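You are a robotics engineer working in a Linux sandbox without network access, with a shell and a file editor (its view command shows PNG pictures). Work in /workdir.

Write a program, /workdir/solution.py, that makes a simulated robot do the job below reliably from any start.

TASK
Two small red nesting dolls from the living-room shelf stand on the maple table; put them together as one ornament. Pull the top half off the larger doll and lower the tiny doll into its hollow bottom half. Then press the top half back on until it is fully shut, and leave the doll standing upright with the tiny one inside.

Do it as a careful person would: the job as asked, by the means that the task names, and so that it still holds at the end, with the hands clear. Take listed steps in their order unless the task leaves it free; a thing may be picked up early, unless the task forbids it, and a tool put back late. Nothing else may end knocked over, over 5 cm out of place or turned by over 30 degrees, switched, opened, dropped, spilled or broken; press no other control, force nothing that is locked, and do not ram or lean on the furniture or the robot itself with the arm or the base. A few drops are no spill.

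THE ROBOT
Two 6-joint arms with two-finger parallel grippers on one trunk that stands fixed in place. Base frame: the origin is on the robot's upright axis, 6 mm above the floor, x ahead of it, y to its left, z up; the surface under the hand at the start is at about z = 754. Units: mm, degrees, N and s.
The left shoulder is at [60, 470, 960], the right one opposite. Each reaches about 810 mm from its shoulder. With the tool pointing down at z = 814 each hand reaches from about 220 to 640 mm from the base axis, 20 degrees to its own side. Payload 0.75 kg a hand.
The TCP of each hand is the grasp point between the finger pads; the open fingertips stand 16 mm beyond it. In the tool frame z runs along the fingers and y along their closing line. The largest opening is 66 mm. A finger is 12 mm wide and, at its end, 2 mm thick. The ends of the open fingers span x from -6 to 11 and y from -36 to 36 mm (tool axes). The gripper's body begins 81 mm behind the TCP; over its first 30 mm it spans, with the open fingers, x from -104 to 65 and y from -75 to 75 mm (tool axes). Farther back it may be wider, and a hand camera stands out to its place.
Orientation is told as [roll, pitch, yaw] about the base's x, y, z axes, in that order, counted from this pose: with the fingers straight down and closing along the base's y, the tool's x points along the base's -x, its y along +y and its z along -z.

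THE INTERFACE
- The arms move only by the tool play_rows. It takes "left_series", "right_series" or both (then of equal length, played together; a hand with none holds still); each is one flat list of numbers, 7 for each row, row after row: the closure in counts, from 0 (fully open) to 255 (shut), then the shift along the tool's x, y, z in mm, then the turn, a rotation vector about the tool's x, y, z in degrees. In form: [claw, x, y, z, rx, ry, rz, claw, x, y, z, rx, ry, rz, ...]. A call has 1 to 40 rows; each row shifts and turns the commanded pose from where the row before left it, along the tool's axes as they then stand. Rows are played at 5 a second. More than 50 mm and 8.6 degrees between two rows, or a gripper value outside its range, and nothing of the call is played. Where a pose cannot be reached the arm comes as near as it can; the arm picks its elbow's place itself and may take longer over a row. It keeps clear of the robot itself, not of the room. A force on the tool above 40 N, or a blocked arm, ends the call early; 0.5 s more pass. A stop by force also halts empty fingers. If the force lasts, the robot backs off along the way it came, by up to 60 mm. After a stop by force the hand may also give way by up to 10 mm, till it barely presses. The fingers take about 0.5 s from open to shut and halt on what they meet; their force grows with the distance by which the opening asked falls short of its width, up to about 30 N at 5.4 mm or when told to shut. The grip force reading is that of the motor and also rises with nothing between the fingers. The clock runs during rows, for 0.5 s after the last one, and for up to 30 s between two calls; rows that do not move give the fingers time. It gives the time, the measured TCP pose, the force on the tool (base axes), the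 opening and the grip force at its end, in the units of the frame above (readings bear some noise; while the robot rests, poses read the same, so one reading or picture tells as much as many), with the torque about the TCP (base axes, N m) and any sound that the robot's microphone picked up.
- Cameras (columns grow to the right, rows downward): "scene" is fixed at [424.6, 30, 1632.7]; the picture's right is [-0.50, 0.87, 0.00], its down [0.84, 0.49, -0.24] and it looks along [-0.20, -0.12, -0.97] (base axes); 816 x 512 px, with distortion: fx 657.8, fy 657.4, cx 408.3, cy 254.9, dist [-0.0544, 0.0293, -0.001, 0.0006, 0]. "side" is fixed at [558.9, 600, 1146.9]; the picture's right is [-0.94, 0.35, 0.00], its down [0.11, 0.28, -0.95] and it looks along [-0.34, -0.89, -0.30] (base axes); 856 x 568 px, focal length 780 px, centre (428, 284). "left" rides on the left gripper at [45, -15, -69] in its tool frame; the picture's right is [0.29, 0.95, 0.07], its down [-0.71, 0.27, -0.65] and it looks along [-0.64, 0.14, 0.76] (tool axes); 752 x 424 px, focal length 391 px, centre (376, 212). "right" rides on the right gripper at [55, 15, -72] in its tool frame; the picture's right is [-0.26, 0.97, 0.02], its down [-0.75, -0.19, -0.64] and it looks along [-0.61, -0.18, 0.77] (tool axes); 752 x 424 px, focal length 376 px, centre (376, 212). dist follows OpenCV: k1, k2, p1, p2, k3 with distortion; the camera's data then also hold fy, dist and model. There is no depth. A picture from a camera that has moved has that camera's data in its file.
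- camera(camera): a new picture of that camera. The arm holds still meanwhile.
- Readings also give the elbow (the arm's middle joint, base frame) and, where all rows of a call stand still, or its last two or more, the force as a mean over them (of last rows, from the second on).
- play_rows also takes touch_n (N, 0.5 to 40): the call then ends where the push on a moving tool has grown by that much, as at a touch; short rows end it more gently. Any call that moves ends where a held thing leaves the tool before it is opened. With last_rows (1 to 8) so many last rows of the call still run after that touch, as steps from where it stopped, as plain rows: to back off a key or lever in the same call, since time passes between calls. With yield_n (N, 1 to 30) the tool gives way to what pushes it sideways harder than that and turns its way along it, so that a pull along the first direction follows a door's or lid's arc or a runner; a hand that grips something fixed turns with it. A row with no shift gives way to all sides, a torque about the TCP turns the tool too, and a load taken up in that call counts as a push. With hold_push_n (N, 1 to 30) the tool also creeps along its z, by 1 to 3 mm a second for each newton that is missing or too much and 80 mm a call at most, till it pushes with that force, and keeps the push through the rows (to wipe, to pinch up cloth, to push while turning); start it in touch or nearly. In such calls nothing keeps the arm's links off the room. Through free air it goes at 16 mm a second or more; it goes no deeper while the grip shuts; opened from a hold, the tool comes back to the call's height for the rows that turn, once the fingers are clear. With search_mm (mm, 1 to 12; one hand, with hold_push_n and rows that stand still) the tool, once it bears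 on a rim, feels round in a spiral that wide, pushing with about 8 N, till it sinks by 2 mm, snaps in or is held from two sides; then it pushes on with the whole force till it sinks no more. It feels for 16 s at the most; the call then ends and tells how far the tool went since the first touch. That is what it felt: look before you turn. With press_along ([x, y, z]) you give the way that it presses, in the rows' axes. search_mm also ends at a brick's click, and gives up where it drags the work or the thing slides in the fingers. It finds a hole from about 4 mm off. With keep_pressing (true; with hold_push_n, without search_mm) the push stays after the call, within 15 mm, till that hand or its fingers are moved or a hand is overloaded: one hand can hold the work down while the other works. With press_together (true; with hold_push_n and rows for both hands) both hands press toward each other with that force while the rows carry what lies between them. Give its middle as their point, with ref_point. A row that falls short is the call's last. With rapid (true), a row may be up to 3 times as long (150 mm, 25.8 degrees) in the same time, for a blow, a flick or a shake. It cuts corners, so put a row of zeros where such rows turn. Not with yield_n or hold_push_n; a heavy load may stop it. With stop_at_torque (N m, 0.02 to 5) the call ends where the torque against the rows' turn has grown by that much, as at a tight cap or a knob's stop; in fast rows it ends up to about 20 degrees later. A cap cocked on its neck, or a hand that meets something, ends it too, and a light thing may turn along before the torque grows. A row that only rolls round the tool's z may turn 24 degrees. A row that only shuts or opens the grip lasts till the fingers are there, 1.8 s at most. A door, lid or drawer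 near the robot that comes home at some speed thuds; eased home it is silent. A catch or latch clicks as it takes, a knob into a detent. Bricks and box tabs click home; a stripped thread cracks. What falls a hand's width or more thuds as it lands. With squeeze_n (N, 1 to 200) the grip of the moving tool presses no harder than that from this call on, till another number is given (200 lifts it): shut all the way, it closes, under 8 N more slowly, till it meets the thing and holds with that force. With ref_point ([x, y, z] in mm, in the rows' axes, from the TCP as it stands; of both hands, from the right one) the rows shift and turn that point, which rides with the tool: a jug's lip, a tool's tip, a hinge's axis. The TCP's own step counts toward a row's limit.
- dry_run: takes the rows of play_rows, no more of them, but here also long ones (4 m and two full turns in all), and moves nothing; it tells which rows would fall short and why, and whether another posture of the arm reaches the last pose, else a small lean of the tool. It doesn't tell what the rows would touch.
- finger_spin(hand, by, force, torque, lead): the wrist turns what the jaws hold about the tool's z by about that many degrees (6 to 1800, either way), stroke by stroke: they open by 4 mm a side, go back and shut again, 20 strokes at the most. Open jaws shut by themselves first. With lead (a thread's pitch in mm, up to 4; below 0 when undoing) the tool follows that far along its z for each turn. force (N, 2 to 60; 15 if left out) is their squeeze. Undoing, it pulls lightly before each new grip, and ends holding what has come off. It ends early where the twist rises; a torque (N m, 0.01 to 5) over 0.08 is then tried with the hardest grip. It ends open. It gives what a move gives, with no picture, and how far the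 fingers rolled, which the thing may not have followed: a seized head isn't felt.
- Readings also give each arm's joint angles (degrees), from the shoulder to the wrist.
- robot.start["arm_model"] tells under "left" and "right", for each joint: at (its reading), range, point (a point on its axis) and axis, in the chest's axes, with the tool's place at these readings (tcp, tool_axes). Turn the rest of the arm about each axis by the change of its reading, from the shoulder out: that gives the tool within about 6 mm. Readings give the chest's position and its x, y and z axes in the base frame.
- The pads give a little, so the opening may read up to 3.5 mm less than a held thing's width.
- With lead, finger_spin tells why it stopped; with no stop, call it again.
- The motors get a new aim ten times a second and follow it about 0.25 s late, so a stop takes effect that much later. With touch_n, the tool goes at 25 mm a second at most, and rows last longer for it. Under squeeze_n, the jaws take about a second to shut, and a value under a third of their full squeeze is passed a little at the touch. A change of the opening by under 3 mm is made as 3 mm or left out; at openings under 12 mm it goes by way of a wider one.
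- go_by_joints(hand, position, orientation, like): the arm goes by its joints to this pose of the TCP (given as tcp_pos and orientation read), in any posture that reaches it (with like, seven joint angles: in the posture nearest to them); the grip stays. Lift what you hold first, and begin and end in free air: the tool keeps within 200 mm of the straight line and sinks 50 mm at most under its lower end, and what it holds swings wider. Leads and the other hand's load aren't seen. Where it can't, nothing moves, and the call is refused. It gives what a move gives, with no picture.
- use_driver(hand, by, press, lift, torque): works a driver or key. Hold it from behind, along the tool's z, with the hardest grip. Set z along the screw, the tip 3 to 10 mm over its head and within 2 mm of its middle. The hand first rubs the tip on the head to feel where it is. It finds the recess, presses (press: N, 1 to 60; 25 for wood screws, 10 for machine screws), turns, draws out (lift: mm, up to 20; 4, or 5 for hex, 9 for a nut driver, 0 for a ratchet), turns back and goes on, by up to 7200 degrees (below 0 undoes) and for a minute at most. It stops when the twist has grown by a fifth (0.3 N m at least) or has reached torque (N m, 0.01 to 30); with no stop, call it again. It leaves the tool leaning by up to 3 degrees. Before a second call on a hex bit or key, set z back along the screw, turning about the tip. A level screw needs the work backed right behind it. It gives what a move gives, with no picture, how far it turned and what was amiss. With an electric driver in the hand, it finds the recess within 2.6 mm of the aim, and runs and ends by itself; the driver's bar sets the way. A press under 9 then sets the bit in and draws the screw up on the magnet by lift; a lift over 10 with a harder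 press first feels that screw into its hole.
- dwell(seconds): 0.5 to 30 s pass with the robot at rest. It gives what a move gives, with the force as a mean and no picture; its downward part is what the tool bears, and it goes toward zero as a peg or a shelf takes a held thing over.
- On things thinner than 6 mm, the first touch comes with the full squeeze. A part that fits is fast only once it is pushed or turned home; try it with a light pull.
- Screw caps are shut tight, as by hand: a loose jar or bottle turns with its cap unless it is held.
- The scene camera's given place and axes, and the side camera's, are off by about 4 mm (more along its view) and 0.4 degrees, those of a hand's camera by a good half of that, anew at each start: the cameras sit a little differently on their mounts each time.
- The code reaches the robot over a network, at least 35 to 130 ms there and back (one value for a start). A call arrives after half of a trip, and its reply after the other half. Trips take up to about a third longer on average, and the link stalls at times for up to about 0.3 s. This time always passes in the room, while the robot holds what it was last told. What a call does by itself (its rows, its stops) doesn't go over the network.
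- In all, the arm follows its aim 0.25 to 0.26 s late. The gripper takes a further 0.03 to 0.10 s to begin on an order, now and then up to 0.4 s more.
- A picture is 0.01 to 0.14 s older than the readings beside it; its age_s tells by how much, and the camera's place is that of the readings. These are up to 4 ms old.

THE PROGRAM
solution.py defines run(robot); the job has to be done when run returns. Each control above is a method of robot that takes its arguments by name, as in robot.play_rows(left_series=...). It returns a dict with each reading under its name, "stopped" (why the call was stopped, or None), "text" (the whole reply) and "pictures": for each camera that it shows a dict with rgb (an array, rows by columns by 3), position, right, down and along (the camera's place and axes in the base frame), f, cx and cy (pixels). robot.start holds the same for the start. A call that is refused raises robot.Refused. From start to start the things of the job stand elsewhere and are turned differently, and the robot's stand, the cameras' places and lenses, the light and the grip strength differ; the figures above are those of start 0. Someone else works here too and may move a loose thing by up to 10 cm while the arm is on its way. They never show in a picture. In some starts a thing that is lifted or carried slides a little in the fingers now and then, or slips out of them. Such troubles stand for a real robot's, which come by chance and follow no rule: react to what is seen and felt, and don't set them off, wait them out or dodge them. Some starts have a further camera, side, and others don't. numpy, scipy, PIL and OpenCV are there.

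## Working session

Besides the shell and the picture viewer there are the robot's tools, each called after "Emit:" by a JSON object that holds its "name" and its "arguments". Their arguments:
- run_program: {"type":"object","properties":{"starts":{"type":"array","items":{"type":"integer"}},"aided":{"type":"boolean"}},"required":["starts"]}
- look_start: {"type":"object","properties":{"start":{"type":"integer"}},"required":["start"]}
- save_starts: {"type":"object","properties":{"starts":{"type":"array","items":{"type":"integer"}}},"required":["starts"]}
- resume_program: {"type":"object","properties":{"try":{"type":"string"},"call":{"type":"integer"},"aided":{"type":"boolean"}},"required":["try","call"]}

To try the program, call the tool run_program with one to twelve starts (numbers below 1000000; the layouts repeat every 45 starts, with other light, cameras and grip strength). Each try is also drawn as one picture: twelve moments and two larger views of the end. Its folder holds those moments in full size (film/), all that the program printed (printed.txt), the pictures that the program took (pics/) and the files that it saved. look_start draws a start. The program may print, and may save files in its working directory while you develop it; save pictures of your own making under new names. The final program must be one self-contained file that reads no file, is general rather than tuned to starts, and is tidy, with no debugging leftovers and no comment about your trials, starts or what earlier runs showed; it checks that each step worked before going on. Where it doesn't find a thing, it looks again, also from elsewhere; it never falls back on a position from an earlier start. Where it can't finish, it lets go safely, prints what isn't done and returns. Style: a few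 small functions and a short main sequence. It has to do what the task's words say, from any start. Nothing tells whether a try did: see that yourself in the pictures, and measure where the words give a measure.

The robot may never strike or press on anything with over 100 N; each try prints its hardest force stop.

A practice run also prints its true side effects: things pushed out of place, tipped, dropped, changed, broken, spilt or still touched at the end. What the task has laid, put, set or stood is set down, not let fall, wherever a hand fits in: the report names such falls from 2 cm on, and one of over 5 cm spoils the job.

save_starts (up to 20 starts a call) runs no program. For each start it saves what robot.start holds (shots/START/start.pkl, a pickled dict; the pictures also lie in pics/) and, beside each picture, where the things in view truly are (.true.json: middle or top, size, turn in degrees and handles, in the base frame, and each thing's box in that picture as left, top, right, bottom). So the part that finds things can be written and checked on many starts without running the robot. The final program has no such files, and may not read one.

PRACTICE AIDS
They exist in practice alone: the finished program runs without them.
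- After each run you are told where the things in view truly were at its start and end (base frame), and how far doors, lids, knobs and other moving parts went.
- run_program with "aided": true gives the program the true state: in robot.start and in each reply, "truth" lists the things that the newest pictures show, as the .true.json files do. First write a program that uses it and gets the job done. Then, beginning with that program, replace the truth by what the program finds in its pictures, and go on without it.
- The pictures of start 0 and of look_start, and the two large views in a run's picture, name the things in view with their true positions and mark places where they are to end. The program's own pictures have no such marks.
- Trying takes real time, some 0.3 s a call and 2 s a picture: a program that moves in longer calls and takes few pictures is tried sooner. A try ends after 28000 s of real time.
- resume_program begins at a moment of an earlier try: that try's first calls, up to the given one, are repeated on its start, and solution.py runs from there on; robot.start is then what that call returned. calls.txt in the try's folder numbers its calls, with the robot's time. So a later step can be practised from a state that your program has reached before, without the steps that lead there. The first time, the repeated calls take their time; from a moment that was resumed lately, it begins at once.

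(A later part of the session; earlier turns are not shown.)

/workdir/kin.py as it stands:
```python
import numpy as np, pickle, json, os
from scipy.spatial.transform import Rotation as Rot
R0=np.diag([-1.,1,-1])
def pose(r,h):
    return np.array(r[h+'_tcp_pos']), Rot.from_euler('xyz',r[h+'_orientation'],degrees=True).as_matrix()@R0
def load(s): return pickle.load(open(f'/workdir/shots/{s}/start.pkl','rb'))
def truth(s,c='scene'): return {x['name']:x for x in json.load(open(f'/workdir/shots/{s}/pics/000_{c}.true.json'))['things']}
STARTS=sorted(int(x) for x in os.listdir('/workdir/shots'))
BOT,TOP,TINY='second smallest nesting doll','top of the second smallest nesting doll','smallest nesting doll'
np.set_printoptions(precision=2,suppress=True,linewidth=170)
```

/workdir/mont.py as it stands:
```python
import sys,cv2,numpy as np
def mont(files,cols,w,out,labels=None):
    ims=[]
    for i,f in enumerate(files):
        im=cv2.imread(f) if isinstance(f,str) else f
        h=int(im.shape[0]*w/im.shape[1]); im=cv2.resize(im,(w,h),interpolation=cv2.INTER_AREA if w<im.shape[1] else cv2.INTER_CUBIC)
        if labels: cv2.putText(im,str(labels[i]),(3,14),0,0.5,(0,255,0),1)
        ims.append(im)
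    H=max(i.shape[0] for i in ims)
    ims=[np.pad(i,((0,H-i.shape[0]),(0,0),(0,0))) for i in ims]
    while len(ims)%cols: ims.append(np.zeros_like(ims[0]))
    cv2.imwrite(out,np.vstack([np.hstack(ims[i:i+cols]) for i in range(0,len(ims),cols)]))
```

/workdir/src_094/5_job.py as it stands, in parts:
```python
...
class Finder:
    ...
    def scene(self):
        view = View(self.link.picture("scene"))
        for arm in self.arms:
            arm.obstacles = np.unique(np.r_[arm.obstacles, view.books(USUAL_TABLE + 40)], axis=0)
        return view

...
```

```bash
cd /workdir && sed -n 1,400p src/5_job.py
```

```text
# ---------------------------------------------------------------- finding

USUAL_SIZE, USUAL_TABLE = 55.0, 760.0  # first guesses only; both are then measured
GOOD_FIT, FAIR_FIT = 0.6, 0.39  # scores that tell what a thing is, and where a known one is
# Poses high at an arm's own side (x, y and heading for the right one), its camera on the table.
LOOKOUTS = [(300, -280, 45), (420, -380, 90), (330, -520, -30)]


def stand_by(arm, lookout=LOOKOUTS[0]):
    """Lifts a hand clear of the table and takes it aside."""
    x, y, heading = lookout
    arm.go(np.r_[arm.pos[:2], max(arm.pos[2], USUAL_TABLE + 130)], arm.axes)
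    arm.go(np.array([x, y * arm.side, USUAL_TABLE + 230]), attitude(heading * arm.side, 90), 40)


class Finder:
    """Keeps track of the dolls' size and of where their parts are."""

    def __init__(self, robot):
        self.link = Link(robot, self.listen)
        self.holder, self.worker = self.arms = [Arm(self.link, "left"), Arm(self.link, "right")]
        self.size, self.sized = USUAL_SIZE, False  # the larger doll's height
        self.parts = {DOLL, TINY}  # what there is apart from each other
        self.places, self.misses = {}, []  # where parts were last seen, and sought in vain
        self.joined = True  # whether the top is fast on the cup

    def listen(self, sounds):
        """The halves part with a pop and go home with a snap, though either may go unheard."""
        if "pop" in sounds or "snap" in sounds:
            self.joined = sounds.rfind("snap") > sounds.rfind("pop")

    def scene(self):
        view = View(self.link.picture("scene"))
        for arm in self.arms:
            arm.obstacles = np.unique(np.r_[arm.obstacles, view.books(USUAL_TABLE + 40)], axis=0)
        return view

    def views(self):
        """Pictures of the table: from the scene camera, then also from the free hands elsewhere."""
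        yield self.scene()
        for lookout, arm in product(LOOKOUTS, self.arms):
            if not arm.part:
                stand_by(arm, lookout)
                arm.open()
                yield self.scene()
                yield arm.look()

    def missed(self, part, place):
        return sum(what is part and norm(place - where) < 20 for what, where in self.misses)

    def unlikeness(self, part, place, diameter, within):
        """How badly a red spot suits a part, by its size and by where the part was before."""
        odd_size = ((diameter / (0.45 * part.scale * self.size) - 1) / 0.15) ** 2
        before = self.places.get(part, place)
        moved = norm(place - before) / (3 if self.missed(part, before) else 1)
        remote = moved > within or min(norm(place - arm.shoulder) for arm in self.arms) > 800
        on_book = crowding(disc(place, 0), self.worker.obstacles) / 4
        return min(odd_size, 3) + np.sqrt(moved / 20) + 2 * self.missed(part, place) + on_book + 9 * remote

    def survey(self, view, within=130):
        """Notes the places of the loose parts that a picture shows, and returns these parts."""
        parts = list(self.parts - {CUP} - {arm.part for arm in self.arms})
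        spots = [(head - 30 * UP, diameter) for head, diameter in view.heads(USUAL_TABLE + 30)
                 if CUP not in self.parts or norm((head - self.places[CUP]) * FLAT) > 20]
        costs = np.full((len(parts), len(spots) + 2), 9.0)
        for (i, part), (rank, spot) in product(enumerate(parts), enumerate(spots)):
            costs[i, rank] = self.unlikeness(part, *spot, within) + rank / 2
        matches = zip(parts, linear_sum_assignment(costs)[1])
        found = {part: spots[k][0] for part, k in matches if k < len(spots)}
        print("   survey", *[np.r_[p[:2], d].round().astype(int) for p, d in spots], *["%s %s" % (k.name[:3], v[:2].astype(int)) for k, v in found.items()])  # DEBUG
        self.places.update(found)
        return set(found)

    def find(self, *parts):
        """Looks, from more and more places, until each of these parts has been seen."""
        missing = set(parts)
        for count, view in enumerate(self.views()):
            missing -= self.survey(view, min(130 + 90 * count, 400))
            if not missing:
                return
        self.misses.clear()
        if self.holder.part:  # it may be hiding the part
            self.holder.let_go()
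        raise Trouble(f"the {missing.pop().name} is nowhere to be seen")

    def see(self, arm, part, guess, doubt):
        """Finds a part with a hand's camera, searching more widely if need be."""
        view = arm.look()
        fit = view.fit(part, self.size, guess.p, guess.R, doubt)
        if fit.score < 0.5:
            fit = best([fit, view.fit(part, self.size, guess.p, guess.R, 2 * doubt)])
        if fit.score < FAIR_FIT or norm((fit.p - guess.p) * FLAT) > doubt + 15:
            raise Trouble(f"the {arm.name} camera does not show the {part.name} where it should be")
        return fit

    def face(self, arm, part, place, heading):
        """Brings the open hand near a part's place, so that its camera shows it."""
        if strain(arm, place, heading, WORKER_PITCH) > 100:
            self.misses.append((part, place))
            raise Trouble(f"the {arm.name} hand cannot reach {place.round()}")
        R = attitude(heading, 66)
        arm.open()
        arm.go(place + arm.bias + turn("z", heading) @ (-80, 0, 80) - R @ TIP, R)

    def look_at(self, arm, part, place, heading):
        """Sees from close by how a part stands or lies at a place."""
        guess, rise = place + arm.bias, 40 * part.scale
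        self.face(arm, part, place, heading)
        if part is self.worker.part:
            return self.see(arm, part, Fit(0, guess, arm.tilt), 40)
        view = arm.look()
        fits = [view.fit(part, self.size, guess, arm.tilt, 45, rise)]
        if arm.bias.any() and not self.missed(part, place):
            rise = 18
        if fits[0].score < 0.75:
            for bearing in range(0, 360, 30):
                R = arm.tilt @ turn("ZY", [bearing, part.lying])
                length = (part.high - part.low - 0.2) * R[:, 2] * FLAT
                p = guess + part.scale * self.size * (0.3 * UP - length)
                fits.append(view.fit(part, self.size, p, R, 40, rise))
        favour = 0.15 if part is CUP else 0.05  # a standing cup looks much like a lying one
        fit = best([fits[0]._replace(score=fits[0].score + favour)] + fits[1:])
        if fit.score < GOOD_FIT:
            self.misses.append((part, place))
            raise Trouble(f"the {part.name} is not where it was")
        if stands(fit.R) and norm((fit.p - guess) * FLAT) > 40:
            self.places[part], arm.bias = np.r_[fit.p[:2], USUAL_TABLE], arm.bias * UP
            raise Trouble(f"the {part.name} has been moved")
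        return fit


# ---------------------------------------------------------------- taking and setting down

# A point of the tool is put so high on a part's axis; R is the tool's axes in the part's.
Grip = namedtuple("Grip", "point height R")
# The stages of closing in: the hand's offset (tool axes) and lean, its tolerance, the fit's doubt.
APPROACH = [((12, 0, -45), 13, 4, 20), ((-2, 0, -4), 0, 2, 10)] + 3 * [((0, 0, 0), 0, 0.9, 5)]
LONG_APPROACH = [((25, 0, -110), 0, 40, 40), ((12, 0, -45), 0, 10, 20)] + APPROACH[1:]
SQUEEZE = {DOLL: 200, TOP: 200, CUP: 200, TINY: 18}


def grip_pose(fit, grip, offset=(0, 0, 0), lean=0):
    R = fit.R @ grip.R @ turn("y", lean)
    return raised(fit, grip.height).p + R @ np.subtract(offset, grip.point), R


class Handler(Finder):
    """Takes parts, carries them and stands them on the table."""

    above_seam = 2.5  # where the worker grips the larger doll

    def close_in(self, arm, part, fit, grip, stages):
        """Brings the open fingers round a part, looking anew at each stage, and shuts them lightly."""
        cramped = arm is self.worker and norm(self.holder.pos - fit.p) < 45  # by the holder's fingers
        arm.open(BELLY * part.scale * self.size + (7 if cramped else 17))
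        for offset, lean, within, doubt in stages:
            arm.reach(*grip_pose(fit, grip, offset, lean), within)
            fit = self.see(arm, part, fit, doubt)
            if norm(grip_pose(fit, grip)[0] - arm.pos) < 1.3:
                break
        arm.shut(8)
        return fit

    def measure(self, arm, fit, R):
        """Gauges the larger doll's belly between the fingers' pads, since a picture has no scale."""
        for _ in range(3):
            grip = Grip((4, 0, 10), 0.33 * self.size, R)
            fit = self.close_in(arm, DOLL, fit, grip, APPROACH[2 * self.sized:3])
            change = (arm.width + PAD_GIVE) / BELLY - self.size
            print("   caliper", arm.name, arm.width, "H %.1f" % (self.size + change))  # DEBUG
            if abs(change) > 10:
                break
            self.size, self.sized = self.size + change, True
            arm.open(BELLY * self.size + 17)
            fit = self.see(arm, DOLL, fit, 15)
            if abs(change) < 1.4:
                return fit
        self.size, self.sized = USUAL_SIZE, False
        raise Trouble("the fingers have missed the larger doll")

    def grasp(self, arm, part, fit, grip, stages):
        """Grips a part firmly, once a light grip shows that the fingers sit near its widest place."""
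        for tolerance in (2.1, 2.6, 3.5):
            fit, stages = self.close_in(arm, part, fit, grip, stages), APPROACH[2:]
            print('   light', part.name, '%.1f' % (arm.width + PAD_GIVE - BELLY * part.scale * self.size))  # DEBUG
            if -tolerance < arm.width + PAD_GIVE - BELLY * part.scale * self.size < 3:
                arm.shut(SQUEEZE[part])
                arm.part, arm.load = part, fit
                return
            if arm is self.worker:
                grip = grip._replace(height=grip.height - 1.5)
        raise Trouble(f"the {arm.name} hand has no good hold of the {part.name}")

    def grip_for(self, arm, part, heading):
        """The grip on a standing part: the holder's below the seam, the worker's above it."""
        if arm is self.holder:
            return Grip(TIP + (0.6, 0, -1.5), 0.3 * self.size - 10.3, attitude(heading, HOLDER_PITCH))
        heights = {DOLL: SEAM * self.size + self.above_seam, TOP: 3.5, TINY: 0.47 * TINY.scale * self.size}
        return Grip(TIP + (1, 0, -1), heights[part], attitude(heading, WORKER_PITCH))

    def take(self, arm, part, place, heading):
        """Has an arm grip a part, and learns from it how the room appears to that arm."""
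        fit, stages = self.look_at(arm, part, place, heading), APPROACH
        self.require_standing(arm, part, fit)
        arm.failures.append((place, heading))
        if not self.sized:
            fit, stages = self.measure(arm, fit, attitude(heading, WORKER_PITCH)), APPROACH[2:]
        self.grasp(arm, part, fit, self.grip_for(arm, part, heading), stages)
        arm.bias, arm.tilt = arm.load.p - place, arm.load.R
        arm.failures.pop()

    def check_load(self, view):
        """Sees how the worker's load now sits in the fingers."""
        arm = self.worker
        fit = view.fit(arm.part, self.size, arm.load.p, arm.load.R, 8)
        if fit.score < 0.48:
            leans = [matrix(lean) @ arm.load.R for lean in around(np.zeros(3), 45, [9])]
            fit = best(view.fit(arm.part, self.size, arm.load.p, R, 8) for R in leans)
            if fit.score < GOOD_FIT:
                raise Trouble(f"the {arm.part.name} has slid in the {arm.name} hand")
        arm.load = fit
        print("      . held", arm.held.p, np.degrees(np.cross(UP, attitude(0, WORKER_PITCH) @ arm.held.R[:, 2]))[:2], arm.width)  # DEBUG
        return fit

    def upright(self, place, heading):
        """The worker's pose that holds its load upright at a place, leaning by 8 degrees at most."""
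        arm = self.worker
        R = arm.tilt @ attitude(heading, WORKER_PITCH)
        lean = np.degrees(np.cross(R @ arm.held.R[:, 2], arm.tilt[:, 2]))
        R = matrix(lean * 8 / max(norm(lean), 8)) @ R
        return place - R @ arm.held.p, R

    def carry(self, place, heading, lift):
        """Brings the worker's load over a place as this arm reads it, at least so far above it."""
        arm = self.worker
        z = max(place[2] + lift, arm.load.p[2])
        arm.reach(arm.pos + (z - arm.load.p[2]) * UP, arm.axes, 4)
        arm.go(*self.upright(np.r_[place[:2], z], heading), 20)

    def lower(self, p, R):
        """Lowers the worker toward a pose until the table bears its load."""
        arm = self.worker
        arm.reach(p + 10 * UP, R, 3)
        for depth in range(-2, 17, 3):
            arm.go(p - depth * UP, R, 3, free=False)
            if arm.pos[2] > p[2] - depth + 2.5:
                return arm.bear(0)
        raise Trouble(f"there is no table under the {arm.part.name}")

    def set_down(self, place, heading):
        """Carries the worker's load to a place and stands it there."""
        arm = self.worker
        self.carry(place + arm.bias, heading, 58 if arm.part is DOLL else 48)
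        with suppress(Trouble):
            self.check_load(arm.look())
        self.lower(*self.upright(place + arm.bias, heading))
        self.places[arm.part], arm.bias = place, arm.load.p - place

    def others(self, *parts):
        """Discs for all parts but these."""
        discs = [disc(self.places[part], 17 * part.scale) for part in self.parts - set(parts)]
        return np.vstack([NOTHING] + discs)

    def require_standing(self, arm, part, fit):
        """Where a part lies, begins to stand it up and has the step start over."""
        if stands(fit.R):
            return
        fit = fit._replace(p=fit.p - arm.bias)
        if self.holder.part and norm(self.holder.pos - fit.p) < 300:
            self.holder.let_go()
        free = [arm for arm in self.arms if not arm.part]
        for arm in free:
            stand_by(arm)
        self.stand_up(free, part, fit)
        raise Trouble(f"the {part.name} had fallen over")

    def stand_up(self, arms, part, fit):
        """Grips a lying part from its head's side and stands it up. Where no arm gets round to that
        side, turns it on the table so that one does."""
        height, bearing = 7 if part is TOP else 0.38 * part.scale * self.size, azimuth(fit.R)
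        place, things = np.r_[raised(fit, height).p[:2], USUAL_TABLE], self.others(part)
        _, arm, swing, pitch = plan_lying(arms, place, bearing, things)
        print("   lying %.1f" % _, arm.name, swing, pitch, "azimuth", bearing)  # DEBUG
        self.worker, self.holder, view = arm, self.arms[arm is self.arms[0]], self.scene()
        grip = Grip((4, 0, 9), height, turn("y", -part.lying) @ attitude(swing, pitch))
        fit = Fit(0, fit.p + arm.bias, arm.tilt @ turn("ZY", [bearing, part.lying]))
        p, R = grip_pose(fit, grip, LONG_APPROACH[0][0])
        arm.failures.append((place, bearing + swing))
        arm.go(p + 70 * UP, R)
        self.grasp(arm, part, fit, grip, LONG_APPROACH)
        arm.failures.pop()
        rest, lay = arm.pos, arm.axes
        arm.reach(rest + 35 * UP, lay, 4)
        spots = [(view.clutter(spot) + norm(spot - place) / 100, spot) for spot in around(place, 45, [70])]
        if swing == 0 and pitch > 110:
            _, spot = cheapest((cost + easiest_heading(arm, spot, things)[0], spot) for cost, spot in spots)
            self.set_down(spot, easiest_heading(arm, spot, things)[1])
        else:
            options = []
            for (cost, spot), by in product(spots, range(-150, 151, 20)):
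                pose = rest + spot - place, turn("z", by) @ lay
                later = plan_lying(arms, spot, bearing + by, things)[0]
                options.append((cost + strain_at(arm, *pose) + abs(by) / 100 + later, *pose))
            _, p, R = cheapest(options)
            arm.go(p + 35 * UP, R, 15)
            self.lower(p, R)
        arm.let_go()


# ---------------------------------------------------------------- the job

class Job(Handler):
    """The steps of the job. Each can be begun again after trouble."""

    def __init__(self, robot):
        super().__init__(robot)
        self.plan = self.top_heading = None
        self.home = self.home_heading = self.first_plan = None  # where and how the doll was first taken
        self.cup = None  # the bottom half as the worker sees it
        self.nested = False

    def note_halves(self, apart):
        if DOLL in self.parts:
            self.places[TOP] = self.places[CUP] = self.places.get(DOLL)
        else:
            self.places[DOLL] = self.places[CUP]
        self.parts = ({TOP, CUP} if apart else {DOLL}) | (set() if self.nested else {TINY})

    def heading_for(self, part, place, liked=None):
        other_hand = holder_hand(self.plan) if self.holder.part else NOTHING
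        return easiest_heading(self.worker, place, self.others(part), other_hand, liked)

    def adopt(self, plan):
        self.plan, self.worker, self.holder = plan, plan.worker, plan.holder

    def put_aside(self):
        """Stands the worker's load on a free spot that is out of both hands' ways."""
        part, plan, view = self.worker.part, self.plan, self.scene()
        self.survey(view)
        ways = [footprint(plan.place, plan.heading, HAND_AT_SEAM)]
        for other in self.parts - {part, CUP}:
            heading = self.heading_for(other, self.places[other], plan.heading)[1]
            ways += [footprint(self.places[other], heading, HAND_AT_TABLE), disc(self.places[other], 30)]
        options = []
        for spot in around(self.home, 30, (60, 90)):
            cost, heading = self.heading_for(part, spot, plan.heading)
            cost += crowding(disc(spot, 17), np.vstack(ways)) + view.clutter(spot)
            options.append((cost + norm(spot - self.home) / 100, heading, spot))
        _, heading, spot = cheapest(options)
        self.set_down(spot, heading)
        return heading

    def hold_halves(self):
        """Has the worker grip the top where it sits on the cup, and the holder the cup."""
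        self.find(*self.parts)
        place, was_joined = self.places[DOLL], self.joined
        self.adopt(make_plan(self.arms, place, None if self.nested else self.places[TINY], was_joined))
        plan, worker, holder = self.plan, self.worker, self.holder
        heading = plan.heading if plan.place is place else self.heading_for(DOLL, place)[1]
        self.take(worker, DOLL, place, heading)
        if self.home is None:
            self.home, self.home_heading, self.first_plan = place, heading, plan
        if was_joined and not self.joined:
            self.above_seam += 1.5
            raise Trouble("the fingers have gripped the seam")
        if plan.place is not place:
            self.set_down(plan.place, plan.heading)
        if not plan.alone:
            self.take(holder, DOLL, plan.place, plan.holder_heading)
            holder.part = CUP
            with suppress(Trouble):
                holder.load = self.see(holder, DOLL, holder.load, 5)
        worker.part, worker.load = TOP, raised(worker.load, SEAM * self.size)
        with suppress(Trouble):
            self.check_load(worker.look())
        self.cup = raised(worker.load, -SEAM * self.size)._replace(R=worker.tilt)

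    def fetch(self, part, liked):
        """Has the worker take a part. If that is awkward, the holder leaves the cup meanwhile."""
        self.find(part)
        place = self.places[part]
        plan = plan_in_turn(self.arms, self.places[CUP], place, self.others(CUP, part))
        if self.holder.part and self.heading_for(part, place)[0] > plan.cost + 2:
            self.holder.let_go()
        if not self.holder.part:
            for arm in self.arms:
                stand_by(arm)
            self.adopt(plan)
            self.face_cup(plan.place, plan.heading)
        self.take(self.worker, part, place, self.heading_for(part, place, liked)[1])
        if not self.holder.part and not plan.alone:
            self.carry(self.cup.p - turn("z", plan.heading) @ (70, 0, 0), plan.heading, 48)
            self.take(self.holder, CUP, plan.place, plan.holder_heading)

    def face_cup(self, place, heading):
        """The worker's picture of the cup and its fit in it, bare or under the top."""
        self.face(self.worker, CUP, place, heading)
        view, guess = self.worker.look(), Fit(0, place + self.worker.bias, self.worker.tilt)
        fit = best(view.fit(part, self.size, guess.p, guess.R, 30, rise=32) for part in (CUP, DOLL))
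        self.cup = fit if fit.score > 0.5 else guess
```

```bash
cd /workdir && sed -n 401,760p src/5_job.py; cat src/dbg.py
```

```text
        return view, self.cup

    def seek_cup(self):
        """Looks for the cup at its place and round it, and stands it up if it lies."""
        arm = self.worker
        for place in around(self.places[CUP], 90, [60]):
            try:
                self.cup = self.look_at(arm, CUP, place, self.heading_for(CUP, place)[1])
            except Trouble:
                continue
            self.places[CUP] = np.r_[(self.cup.p - arm.bias)[:2], USUAL_TABLE]
            return self.require_standing(arm, CUP, self.cup)
        raise Trouble("the bottom half is nowhere to be seen")

    def watch(self):
        """A picture of the cup and its fit in it: from the holder if it is there, else from the worker."""
        holder = self.holder
        arm, cup, doubt = (holder, holder.load, 8) if holder.part else (self.worker, self.cup, 20)
        view = arm.look()
        fit = view.refine(CUP, self.size, cup.p, cup.R)
        if fit.score < GOOD_FIT:
            fit = view.fit(CUP, self.size, cup.p, cup.R, doubt)
        return view, best([cup._replace(score=FAIR_FIT), fit])

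    def check_nested(self):
        """Sees whether the tiny doll's head shows above the open cup."""
        view, cup = self.watch()
        self.nested = view.shows_head(raised(cup, SEAM * self.size + 7).p)
        self.places[TINY] = self.places[CUP]
        self.note_halves(apart=True)

    def sightings(self, doubt):
        """For each hand's camera that shows them: its view, the worker's load and the cup."""
        part, near = self.worker.part, self.worker.look()
        load = self.check_load(near)
        near.hide(outline(near.eye, part, self.size, load.p, load.R)[0])
        cup = near.fit(CUP, self.size, self.cup.p, self.cup.R, doubt)
        sightings = [(near, load, cup)]
        if self.holder.part:
            far, far_cup = self.watch()
            if far_cup.score > GOOD_FIT:
                self.holder.load = far_cup
            across, gap = far_cup.R @ self.cup.R.T, load.p - (cup if cup.score > FAIR_FIT else self.cup).p
            far_load = far.fit(part, self.size, far_cup.p + across @ gap, across @ load.R, doubt - 5)
            sightings.append((far, far_load, far_cup))
        for _, a, b in (sightings * 2)[:2]: DBG.append(" ".join(map(str, (b.R.T @ (a.p - raised(b, SEAM * self.size).p), rotvec(b.R.T @ a.R)[:2].round().astype(int), "%.2f %.2f" % (a.score, b.score)))))  # DEBUG
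        sightings = [(view, *fits) for view, *fits in sightings if all(fit.score > FAIR_FIT for fit in fits)]
        if not sightings:
            raise Trouble(f"neither hand sees the {part.name} at the bottom half")
        return sightings

    def offset(self, doubt=10):
        """How far the base of the worker's load is from the middle of the cup's seam.

        Each camera counts mostly across its line of sight; the last estimate fills in the rest."""
        seam, sightings = SEAM * self.size, self.sightings(doubt)
        weights = LEVEL * (2.2 / doubt) ** 2
        total = weights @ self.cup.R.T @ (self.worker.load.p - raised(self.cup, seam).p)
        for view, load, cup in sightings:
            sight = cup.R.T @ unit(load.p - view.eye)
            weight = LEVEL - 0.98 * np.outer(sight, sight)
            weights += weight
            total += weight @ cup.R.T @ (load.p - raised(cup, seam).p)
        offset = np.linalg.solve(weights, total)
        print("    H", DBG[-1], "W", DBG[-2], "=", offset, _truth(_TR[0]))  # DEBUG
        self.cup = raised(self.cup._replace(p=self.worker.load.p - self.cup.R @ offset), -seam)
        return offset

    def over_cup(self, height):
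        return self.upright(raised(self.cup, SEAM * self.size + height).p, self.plan.heading)

    def bring(self, height):
        """Carries the worker's load to the cup and then over it, so far above the seam."""
        arm = self.worker
        before, arm.tilt = turn("z", self.plan.holder_heading) @ (48, 0, 0), self.cup.R
        self.carry(self.cup.p + before, self.plan.heading, SEAM * self.size + 20)
        arm.reach(arm.pos + max(height - self.offset(25)[2], 0) * UP, arm.axes, 3)
        self.places[arm.part], arm.bias = self.plan.place, self.cup.p - self.plan.place
        arm.reach(*self.over_cup(height), 2)

    def hover(self, height, within):
        """Centres the worker's load over the cup, its base so far above the seam."""
        for attempt in range(10):
            if norm((self.offset() - height * UP) * [1, 1, 0.5]) < within + attempt / 12:
                return
            self.worker.reach(*self.over_cup(height), 0.7 * within)
        raise Trouble(f"the {self.worker.part.name} could not be centred over the bottom half")

    def pull(self):
        """Draws the halves apart, harder and harder, until they are seen to part or the grip slides."""
        arm = self.worker
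        seat, R, width = arm.pos, arm.axes, arm.width
        for force in range(0, 30, 4):
            self.holder.bear(force / 2)
            arm.go(seat + 12 * UP, R, 4, push=-force, free=False)
            if force:
                self.holder.bear(0)
            if arm.width < width - 5:
                arm.let_go(7)
                raise Trouble("the fingers have slid off the top")
            if self.offset()[2] > 4:
                self.joined = False
                return
            if self.joined and arm.width < width - 1.8:
                break
        arm.bear(0)
        raise Trouble("the top did not come off")

    def pry(self):
        """With one hand: eases the fingertips down onto the cup's rim, where they hold the cup back
        as the top is pulled. It lifts only a little at a time, since the cup may cling and then fall."""
        arm = self.worker
        for _ in range(3):
            print("   pried depth %.1f" % arm.tip_depth)  # DEBUG
            if not (1.2 < arm.tip_depth < 3.6 and arm.tip_height < 3.8):
                self.regrip(2.5)
        seam, gap = arm.load.p, 0
        for force in np.linspace(11, 22, 18):
            p, R = self.upright(seam, self.plan.heading)
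            if self.joined:
                arm.go(p, R, 3, push=force, free=False)
            arm.go(p + (gap + 1.5) * UP, R, free=False)
            gap = max(self.offset()[2], 0)
            print("   pried", int(force), self.joined, "%.1f g%d" % (arm.tip_height, gap))  # DEBUG
            if gap > 4:
                self.joined = False
                return
            if self.joined and arm.tip_height < -0.7:
                break
        arm.go(p, R, 3, free=False)
        raise Trouble("the top did not come off")

    def regrip(self, height):
        arm = self.worker
        grip = self.grip_for(arm, TOP, self.plan.heading)._replace(height=height)
        self.grasp(arm, TOP, arm.load._replace(R=arm.tilt), grip, APPROACH[2:])
        self.check_load(arm.look())

    def sink(self):
        """Lowers the tiny doll as far into the cup as the fingers allow. Tells whether it went in."""
        arm = self.worker
        room = arm.tip_height - LIP * self.size - 3
        arm.reach(*self.over_cup(0), 1.5)
        p, R = self.over_cup(-room)
        arm.go(p, R, 3, free=False)
        print("   sink room %.1f short %.1f" % (room, arm.pos[2] - p[2]))  # DEBUG
        self.holder.look()  # DEBUG
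        return arm.pos[2] - p[2] < room - 3

    def press(self, least):
        """Presses the top down, harder and harder, until it snaps or is askew, or from the least
        force on until it looks shut or proves to sit on the lip. Tells how far off it ended."""
        arm, miss = self.worker, np.zeros(3)
        for force in range(0, 26, 5):
            arm.bear(force)
            if not self.joined:
                miss = self.offset()
            askew = norm(miss[:2]) > (2 if miss[2] > 1.8 else 3.5)
            if self.joined or askew or force >= least and not 0.7 < miss[2] < LIP * self.size - 0.5:
                break
        arm.bear(0)
        if not self.joined and not askew and arm.tip_height < 1.5:
            self.regrip(3.5)
        return miss

    def top_on_cup(self):
        gap = self.worker.load.p - raised(self.cup, SEAM * self.size).p
        return norm(gap * [1.4, 1.4, 1]) < 5

    def holds_fast(self):
        """Lifts the top a little. Tells whether the cup comes with it."""
        seat, R, rest = self.worker.pos, self.worker.axes, self.cup.p
        for lift in (5, 10):
            self.worker.reach(seat + lift * UP, R, 1.5)
            if self.offset()[2] > 2.5:
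                return False
        print("   lifted %.1f" % (self.cup.p - rest)[2], _truth(_TR[0]))  # DEBUG
        self.lower(seat, R)
        return (self.cup.p - rest)[2] > 5

    def open_doll(self):
        """Step 1: pulls the top off and stands it aside."""
        self.hold_halves()
        if self.plan.alone:
            self.pry()
        else:
            self.pull()
        self.note_halves(apart=True)
        self.top_heading = self.put_aside()
        self.worker.let_go()

    def nest_tiny(self):
        """Step 2: lowers the tiny doll into the cup and sees that it is there."""
        self.fetch(TINY, self.plan.heading)
        self.bring(18)
        for _ in range(4):
            self.hover(8, 1.5)
            if self.sink():
                self.worker.let_go(7)  # any wider, its fingers would meet the holder's
                self.worker.open()
                self.check_nested()
                break
            self.worker.reach(*self.over_cup(12), 2)
        if not self.nested:
            raise Trouble("the tiny doll is not in the bottom half")

    def close_doll(self):
        """Step 3: presses the top on until it has snapped home or is seen to hold fast."""
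        if TOP in self.parts:
            self.fetch(TOP, self.top_heading)
            self.bring(24)
            self.hover(21, 2.5)
            self.hover(9, 2.5)
        else:
            self.hold_halves()
        if self.holder.part:  # the holder only watches, or its fingers would take the worker's push
            self.holder.open(BELLY * self.size + 15)
        descent = -4.5 * UP
        for least_force in range(15, 26):
            if self.joined or self.top_on_cup() and self.holds_fast():
                self.joined = True
                return self.note_halves(apart=False)
            self.hover(LIP * self.size + 2.5, 0.8)
            self.worker.nudge(descent, free=False)
            miss = np.clip(self.press(least_force), -2, 2)
            descent[:2] = np.clip(descent[:2] - 0.4 * miss[:2], -1.5, 1.5)
        raise Trouble("the top does not go on")

    def take_over(self):
        """The holder lets go of the shut doll; with the top, the worker now has all of it."""
        if self.holder.part:
            self.holder.open(BELLY * self.size + 15)
        if self.worker.part is TOP:
            self.worker.part, self.worker.load = DOLL, raised(self.worker.load, -SEAM * self.size)
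            self.worker.bear(0)
        if self.holder.part:
            self.holder.let_go()

    def carry_home(self):
        stand_by(self.holder)
        self.set_down(self.home, self.heading_for(DOLL, self.home, self.home_heading)[1])

    def put_back(self):
        """Has the arm that first took the doll stand it where it was, turned as it was."""
        if self.worker is not self.first_plan.worker:
            stand_by(self.holder)
            self.adopt(self.first_plan)
            self.dismiss_holder()
        if not self.worker.part:
            place = self.places[DOLL]
            self.take(self.worker, DOLL, place, self.heading_for(DOLL, place, self.first_plan.heading)[1])
        self.carry_home()

    def leave_standing(self):
        """Step 4: leaves the shut doll where it stood, sees that it is upright and clears the hands."""
        self.take_over()
        if not self.worker.part:
            self.find(DOLL)
        if norm(self.places[DOLL] - self.home) > 25:
            self.put_back()
        arm, place = self.worker, self.places[DOLL]
        arm.let_go()
        heading = self.heading_for(DOLL, place, arm.heading)[1]
        self.require_standing(arm, DOLL, self.look_at(arm, DOLL, place, heading))
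        for arm in self.arms:
            stand_by(arm)
        if not self.joined:
            raise Trouble("the top has come loose again")

    def dismiss_holder(self):
        self.holder.let_go()
        stand_by(self.holder)

    def free_worker(self):
        """Sets down the worker's load, if it has not been lost, and clears the free hands."""
        arm = self.worker
        if not self.holder.part:
            self.dismiss_holder()
        if arm.part is TINY or arm.part is TOP and not self.top_on_cup():
            self.note_halves(apart=True)
            self.put_aside()
        elif arm.part is DOLL and (arm.load.p - arm.bias)[2] > USUAL_TABLE + 8:
            self.carry_home()
        arm.look()  # DEBUG
        arm.let_go()
        stand_by(arm)

    def take_stock(self, afresh):
        """Sees what is on or in the cup. The holder keeps it only where that helps."""
        part = CUP if CUP in self.parts else DOLL
        place = self.places[part]
        if self.holder.part and self.watch()[1].score <= FAIR_FIT:
            self.dismiss_holder()
        heading = self.heading_for(part, place)[1]
        view, cup = self.watch() if self.holder.part else self.face_cup(place, heading)
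        here = {what for what in self.parts if norm((self.places[what] - place) * FLAT) < 25}
        top = view.fit(TOP, self.size, raised(cup, SEAM * self.size + 1).p, cup.R, 5, rise=6)
        covered = top.score > 0.5 and bool(here & {TOP, DOLL})
        self.note_halves(apart=not covered)
        if not covered and cup.score < FAIR_FIT:
            self.seek_cup()
        if not covered and (self.nested or TINY in here):
            self.check_nested()
        if not self.holder.part:
            stand_by(self.worker)
        elif afresh or covered:
            self.dismiss_holder()
        else:
            self.holder.shut(SQUEEZE[CUP])

    def recover(self, afresh):
        """After trouble: frees the worker and finds out how far the job has got."""
        for arm in self.arms:
            arm.practice[:] = 0
            if arm.part and arm.width < 8:
                self.places[arm.part] = np.r_[(arm.load.p - arm.bias)[:2], USUAL_TABLE]
                arm.part = None
        if self.joined:
            self.note_halves(apart=False)
            if self.holder.part and not self.nested:  # a failed pull may have spoilt the worker's hold
                self.worker.let_go(7)
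            self.take_over()
        try:
            self.free_worker()
        except Trouble:
            if self.holder.part:  # it may be in the worker's way
                self.holder.let_go()
            raise
        if not self.joined:
            self.take_stock(afresh)


def run(robot):
    job = Job(robot)
    for attempt in range(15):
        try:
            if attempt:
                job.recover(afresh=attempt % 3 == 0)
            if DOLL in job.parts and not job.nested:
                job.open_doll()
            if not job.nested:
                job.nest_tiny()
            if not job.joined:
                job.close_doll()
            job.leave_standing()
            print("Done: the doll stands shut, with the tiny one inside.")
            return
        except Exception as trouble:
            print(f"Trouble: {trouble}")
            if not isinstance(trouble, Trouble): print("BUG", _tb.format_exc())  # DEBUG
    for _ in range(3):
        with suppress(Exception):
            job.recover(afresh=True)
            break
    print("Not done:", "the tiny doll is not inside the larger one." if not job.nested else
          "the top is not shut." if not job.joined else "the doll was not seen standing in its place.")


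# ======== development logging only
import pickle as _pk, traceback as _tb
np.set_printoptions(precision=1, suppress=True, linewidth=200, floatmode='fixed')
_LOG = []; _print = print; _TXT = []
def print(*a, end='\n'):
    s = ' '.join(map(str, a)) + end; _TXT.append(s)
def _truth(t):
    return ' '.join('%s%s/%d' % (x['name'][:3], [int(c) for c in x['centre']], x.get('tilt', -1)) for x in t or [] if 'doll' in x['name'])
def _wrap(cls, name, fn):
    old = getattr(cls, name); setattr(cls, name, lambda s, *a, **k: fn(old, s, *a, **k))
def _play(old, s, poses, **k):
    try: old(s, poses, **k)
    finally:
        r = s.reading
        print('      .', s.name[0], r['time_s'], s.pos, 'lead', s.ik(*s.aim, s.joints) - s.joints, 'w', s.width, 'F', np.array(r[s.name + '_force']).round().astype(int))
def _call(old, s, c, **k):
    r = old(s, c, **k)
    if r.get('heard'): print('  HEARD', r['heard'], r['time_s'])
    for l in r.get('text', '').split('\n'):
        if 'out of reach' in l: print('SHORT', l[:1], l[l.find('row'):][:120])
    return r
_wrap(Link, 'call', _call)
def _view(old, s, picture, shift=0):
    old(s, picture, shift); s.log = dict(pic=picture, shift=shift, hide=[], fits=[], n=len(_LOG), truth=_TR[0]); _LOG.append(s.log)
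    print('      . pic', s.log['n'], _truth(_TR[0]))
def _hide(old, s, c): s.log['hide'].append(c); old(s, c)
def _fit(old, s, part, size, p, R, doubt, *a, **k):
    f = old(s, part, size, p, R, doubt, *a, **k); s.log['fits'].append((tuple(part), size, p, R, doubt, tuple(f)))
    print('      . fit', part.name, '%.2f' % f.score, f.p, 'moved', f.p - p, 'tilt', rotvec(f.R)[:2], 'H %.1f' % size); return f
def _stage(name):
    def fn(old, s, *a, **k):
        print(' >', name, *[x.name if hasattr(x, 'name') else np.round(x, 1) for x in a if not isinstance(x, (Fit, list))]); r = old(s, *a, **k)
        if name == 'take': print('   took H %.1f w %.1f' % (s.size, a[0].width), 'bias', a[0].bias)
        return r
    return fn
_TR = [None]; DBG = []
_mp = make_plan
def make_plan(*a):
    p = _mp(*a); print(' plan %.1f' % p.cost, p.worker.name, p.place, p.heading, p.holder_heading); return p
_wrap(Arm, 'play', _play); _wrap(View, '__init__', _view); _wrap(View, 'hide', _hide); _wrap(View, 'fit', _fit)
for _n in 'seek_cup take pry pull set_down hover carry finish press seat find right recover bring stand_up'.split():
    if hasattr(Job, _n): _wrap(Job, _n, _stage(_n))
class _Robot:
    def __init__(s, r): s._r = r
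    def __getattr__(s, k): return getattr(s._r, k)
    def camera(s, **k):
        r = s._r.camera(**k); _TR[0] = r.get('truth'); return r
_run = run
def run(robot):
    try: _run(_Robot(robot))
    except Exception: print(_tb.format_exc())
    T = ''.join(_TXT); open('log.txt', 'w').write(T); _pk.dump(_LOG, open('log.pkl', 'wb'))
    _print('\n'.join(l for l in T.split('\n') if l and (l[0] != ' ' or l.startswith('  HEARD') or l.startswith('  File'))).replace('  HEARD ', '').replace('; the commanded pose is now the measured one', '').replace('\n', '; ')[-420:])
```

```bash
cd /workdir && cat L; cat t_heads.py; cat t_o2.py; cat mp.py; ls runs | tail -30; ls runs/*094*334* | head -30
```

```text
#!/bin/bash
# L run.start [from-pattern] : short log
r=${1%.*}; s=${1#*.}; f=/workdir/runs/$(printf %03d $r)_start$s/log.txt
if [ -n "$2" ]; then sed -n "/$2/,\$p" $f; else cat $f; fi | if [ -n "$3" ]; then head -$3 | sed 's/lead \[[^]]*\]//'; else grep -v '^      \.'; fi | sed 's/  */ /g; s/\[ /[/g; s/, /,/g' | cut -c1-190
from ov import *
import kin,time
np.set_printoptions(precision=2,suppress=True,linewidth=200)
items=[(str(s),View(kin.load(s)['pictures']['scene']),list(kin.truth(s).values())) for s in kin.STARTS]
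for run in sys.argv[1:]:
    items+=[('%s@%d'%(run,i),hv(m),m['truth']) for i,m in enumerate(pics(run)) if i>2 and not m['hide']][:7]
st={};fp=[];t0=time.time()
for n,v,T in items:
    H=v.heads(790);T={t['name']:t for t in T if 'doll' in t['name']};used=set()
    for k,t in T.items():
        d=[norm((p-t['centre'])[:2]) for p,_ in H]+[99];i=np.argmin(d)
        if d[i]<28: used.add(i)
        if k==kin.BOT or t['centre'][2]>812: continue
        if d[i]>28: print('miss',n,k[:3],t['centre'],t['tilt']);continue
        st.setdefault((k[:3],t['tilt']>45),[]).append((H[i][1],H[i][1]/min(t['size'][:2]),d[i],i))
    fp+=[(n,i,p[:2].round(),round(d)) for i,(p,d) in enumerate(H) if i not in used and min(norm((p-t['centre'])[:2]) for t in T.values())<330]
for k,v in st.items(): print(k,len(v),np.min(v,0),np.median(v,0),np.max(v,0))
print(len(fp),fp[:14],(time.time()-t0)/len(items))
import sys,glob,os,json
for f in ('1_head','2_vis'): exec(open('/workdir/src/%s.py'%f).read())
np.set_printoptions(precision=1,suppress=True,linewidth=200)
def V(run,n):
    r,s=run.split('.'); f=glob.glob('runs/%s_start%s/pics/%03d_*.png'%(r.zfill(3),s,n))[0]
    pic=json.load(open(f[:-3]+'json')); pic['rgb']=cv2.imread(f)[...,::-1]; return View(pic)
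def F(run,n,part,H,p,d=40):
    v=V(run,n); f=v.fit(part,H,np.array(p,float),LEVEL,d); print(n,part.name,'eye',v.eye,'%.2f'%f.score,f.p,np.degrees(f.R[:2,2])); return f
if __name__=='__main__':
    R='85.300'
    for n in 1,116,196,222,297,357,420: print(n,[(p[:2].round(),round(d)) for p,d in V(R,n).heads(790)])
    for n in 124,133,144: F(R,n,TINY,59,[520,-22,768])
    for n in 218,354,417,112,447,469: F(R,n,CUP,59,[431,115,768])
    for n in 174,275,473: F(R,n,CUP,59,[431,115,768])
    for n in 427,430,438: F(R,n,TOP,59,[335,65,768],50)
    F(R,473,TOP,59,[410,160,800],40);F(R,447,TOP,59,[390,190,800],40)
# mp.py run.start a-b [side]: montage of a try's saved pictures
import sys,glob,cv2,os
from mont import mont
r,s=sys.argv[1].split('.'); a,b=map(int,sys.argv[2].split('-')); side=sys.argv[3] if len(sys.argv)>3 else ''
F=[f for f in sorted(glob.glob('runs/%s_start%s/pics/*%s.png'%(r.zfill(3),s,side))) if a<=int(os.path.basename(f).split('_')[0])<=b]
ims=[cv2.imread(f)[:,100:-100] if 'scene' in f else cv2.imread(f)[::-1,::-1][:,110:-110].copy() for f in F]
c=4 if len(F)<=8 else 6 if len(F)<=30 else 8
mont(ims,c,1560//c,'pics/m.png',[os.path.basename(f)[:-4] for f in F])
092_start318
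092_start319
092_start320
092_start321
092_start322
092_start323
093_start206
093_start207
093_start208
093_start209
093_start210
093_start212
093_start215
093_start216
093_start217
093_start218
093_start220
093_start316
094_start324
094_start325
094_start326
094_start327
094_start328
094_start329
094_start330
094_start331
094_start332
094_start333
094_start334
094_start336
calls.txt
film
film.png
pics
printed.txt
solution.py
```

```bash
cd /workdir && cat runs/094_start334/printed.txt | cut -c1-200; ls runs/094_start334/pics | grep png | tr '\n' ' '; ls runs/094_start334/pics | head; python3 - <<'E'
import cv2,glob
f=sorted(glob.glob('runs/094_start334/pics/*scene.png'))[0]
im=cv2.imread(f); cv2.imwrite('pics/s334.png',cv2.resize(im,None,fx=1.8,fy=1.8,interpolation=cv2.INTER_CUBIC))
E
```

```text
Trouble: the larger doll is not where it was
Trouble: the larger doll is not where it was
Trouble: the larger doll is not where it was
Trouble: the larger doll is not where it was
Trouble: the larger doll is not where it was
Trouble: the larger doll is not where it was
Trouble: the larger doll is not where it was
Trouble: the larger doll is not where it was
Trouble: the larger doll is not where it was
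Trouble: the larger doll is not where it was
Trouble: the larger doll is not where it was
Trouble: the larger doll is not where it was
Trouble: stopped in row 2 (right hand): the held thing left the tool; the commanded pose is now the measured one
Trouble: stopped in row 2 (right hand): the held thing left the tool; the commanded pose is now the measured one
Trouble: the right hand cannot reach [486. 178. 760.]
Not done: the tiny doll is not inside the larger one.
000_left.png 000_right.png 000_scene.png 000_side.png 001_scene.png 005_right.png 020_scene.png 024_right.png 039_scene.png 043_right.png 058_scene.png 062_right.png 076_scene.png 080_right.png 094_scene.png 097_right.png 110_scene.png 113_right.png 126_scene.png 129_right.png 142_scene.png 145_right.png 158_scene.png 161_right.png 173_scene.png 176_right.png 188_scene.png 191_right.png 203_scene.png 207_scene.png 208_left.png 211_right.png 218_right.png 226_right.png 232_right.png 245_scene.png 248_right.png 251_right.png 257_right.png 261_right.png 265_right.png 272_right.png 282_right.png 288_right.png 299_right.png 306_right.png 320_scene.png 000_left.json
000_left.png
000_right.json
000_right.png
000_scene.json
000_scene.png
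000_side.json
000_side.png
001_scene.json
001_scene.png
```

View /workdir/pics/s334.png

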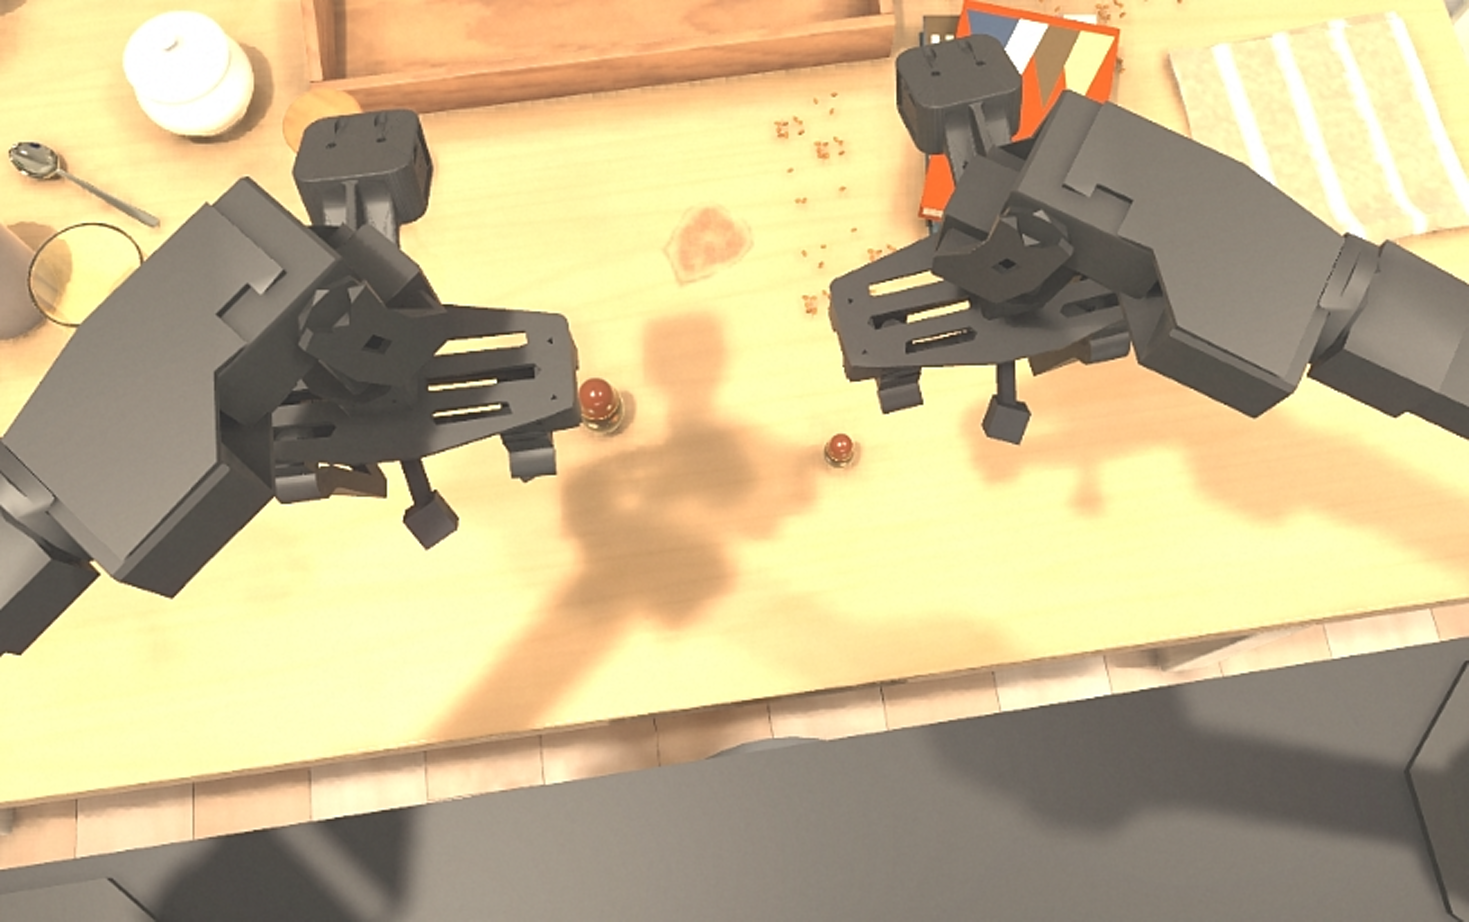

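```bash
cd /workdir && cat ov.py; cat kin.py | head -40; ls runs/*/log.pkl | wc -l; ls runs/*/log.pkl | cut -d/ -f2 | cut -d_ -f1 | uniq -c | tr '\n' ' '; df -h . | tail -1; nproc; free -g | head -2
```

```text
for f in ('1_head','2_vis'): exec(open('/workdir/src/%s.py'%f).read())
from mont import mont
import glob,sys,pickle
def draw(m,v,fits,half=None):
    im=cv2.resize(m['pic']['rgb'][...,::-1].copy(),None,fx=2,fy=2,interpolation=cv2.INTER_CUBIC);U=[]
    for part,H,f in fits:
        P,N,line=outline(v.eye,Part(*part),H,f[1],f[2]);e,J,seen=v.edges(P,N,line,3);U.append(v.project(P))
        for u,x,s in zip(U[-1],e,seen): cv2.circle(im,tuple(map(int,np.clip(np.round(u*2+.5),-9999,9999))),1,(255,0,0) if not s else (0,255,0) if abs(x)<1.1 else (0,0,255),-1)
    if U and min(f[2][0] for f in fits)>.3 or len(U)>1: U=np.vstack(U)*2;c=(U.min(0)+U.max(0))/2;r=half or int(np.clip(np.ptp(U,axis=0).max()*.6,80,520))
    else: c=np.array([752,424]);r=520
    return cv2.warpAffine(im,np.float64([[1,0,r-c[0]//1],[0,1,r-c[1]//1]]),(2*r,2*r))[::-1,::-1].copy()
def hv(m):
    v=View(m['pic'],m['shift'])
    for c in m['hide']: v.hide(c)
    return v
def pics(run):
    a,_,b=run.partition('.');return pickle.load(open(sorted(glob.glob('/workdir/runs/%s_start%s/log.pkl'%(a.zfill(3),b or '*')))[-1],'rb'))
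if __name__=='__main__':
    ims=[];L=[]
    for spec in sys.argv[1:]:
        run,_,sel=spec.partition('@');M=list(enumerate(pics(run)))
        if sel: M=[M[i] for i in eval('np.r_[%s]'%sel) if i<len(M)]
        for i,m in M:
            F=m['fits'];ims.append(draw(m,hv(m),[(f[0],f[1],f[5]) for f in F]));L.append('%s %d %s'%(run,i,' '.join('%.2f'%f[5][0] for f in F)))
    c=min(len(ims),4 if len(ims)<=8 else 6 if len(ims)<=24 else 8);mont(ims,c,min(500,1560//c),'pics/m.png',L)
import numpy as np, pickle, json, os
from scipy.spatial.transform import Rotation as Rot
R0=np.diag([-1.,1,-1])
def pose(r,h):
    return np.array(r[h+'_tcp_pos']), Rot.from_euler('xyz',r[h+'_orientation'],degrees=True).as_matrix()@R0
def load(s): return pickle.load(open(f'/workdir/shots/{s}/start.pkl','rb'))
def truth(s,c='scene'): return {x['name']:x for x in json.load(open(f'/workdir/shots/{s}/pics/000_{c}.true.json'))['things']}
STARTS=sorted(int(x) for x in os.listdir('/workdir/shots'))
BOT,TOP,TINY='second smallest nesting doll','top of the second smallest nesting doll','smallest nesting doll'
np.set_printoptions(precision=2,suppress=True,linewidth=170)
245
      1 050       4 051       3 052       8 053       9 054       1 055       3 056       6 057       6 058       6 059       4 060      12 061       3 062       6 063       4 064       4 065       3 066       3 067       4 068       4 069       6 070       4 071       4 072       6 073       6 074       4 075      10 076      12 077       4 078      12 079       8 082      12 083      12 084       4 086       5 088      12 089       6 090      12 091      12 093 /dev/vda        252G   30G   52G  37% /
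2
               total        used        free      shared  buff/cache   available
Mem:               3           0           3           0           0           3
```

Emit:
{"name": "save_starts", "arguments": {"starts": [334,3001,3002,3003,3004,3005,3006,3007,3008,3009,3010,3011,3012,3013,3014,3015,3016,3017,3018,3019]}}

```text
shots/334: start.pkl, pics/000_scene.true.json, pics/000_right.true.json, pics/000_left.true.json, pics/000_side.true.json
shots/3001: start.pkl, pics/000_scene.true.json, pics/000_right.true.json, pics/000_left.true.json, pics/000_side.true.json
shots/3002: start.pkl, pics/000_scene.true.json, pics/000_right.true.json, pics/000_left.true.json, pics/000_side.true.json
shots/3003: start.pkl, pics/000_scene.true.json, pics/000_right.true.json, pics/000_left.true.json, pics/000_side.true.json
shots/3004: start.pkl, pics/000_scene.true.json, pics/000_right.true.json, pics/000_left.true.json, pics/000_side.true.json
shots/3005: start.pkl, pics/000_scene.true.json, pics/000_right.true.json, pics/000_left.true.json, pics/000_side.true.json
shots/3006: start.pkl, pics/000_scene.true.json, pics/000_right.true.json, pics/000_left.true.json, pics/000_side.true.json
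shots/3007: start.pkl, pics/000_scene.true.json, pics/000_right.true.json, pics/000_left.true.json, pics/000_side.true.json
shots/3008: start.pkl, pics/000_scene.true.json, pics/000_right.true.json, pics/000_left.true.json, pics/000_side.true.json
shots/3009: start.pkl, pics/000_scene.true.json, pics/000_right.true.json, pics/000_left.true.json, pics/000_side.true.json
shots/3010: start.pkl, pics/000_scene.true.json, pics/000_right.true.json, pics/000_left.true.json, pics/000_side.true.json
shots/3011: start.pkl, pics/000_scene.true.json, pics/000_right.true.json, pics/000_left.true.json, pics/000_side.true.json
shots/3012: start.pkl, pics/000_scene.true.json, pics/000_right.true.json, pics/000_left.true.json, pics/000_side.true.json
shots/3013: start.pkl, pics/000_scene.true.json, pics/000_right.true.json, pics/000_left.true.json, pics/000_side.true.json
shots/3014: start.pkl, pics/000_scene.true.json, pics/000_right.true.json, pics/000_left.true.json, pics/000_side.true.json
shots/3015: start.pkl, pics/000_scene.true.json, pics/000_right.true.json, pics/000_left.true.json, pics/000_side.true.json
shots/3016: start.pkl, pics/000_scene.true.json, pics/000_right.true.json, pics/000_left.true.json, pics/000_side.true.json
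shots/3017: start.pkl, pics/000_scene.true.json, pics/000_right.true.json, pics/000_left.true.json, pics/000_side.true.json
shots/3018: start.pkl, pics/000_scene.true.json, pics/000_right.true.json, pics/000_left.true.json, pics/000_side.true.json
shots/3019: start.pkl, pics/000_scene.true.json, pics/000_right.true.json, pics/000_left.true.json, pics/000_side.true.json
```

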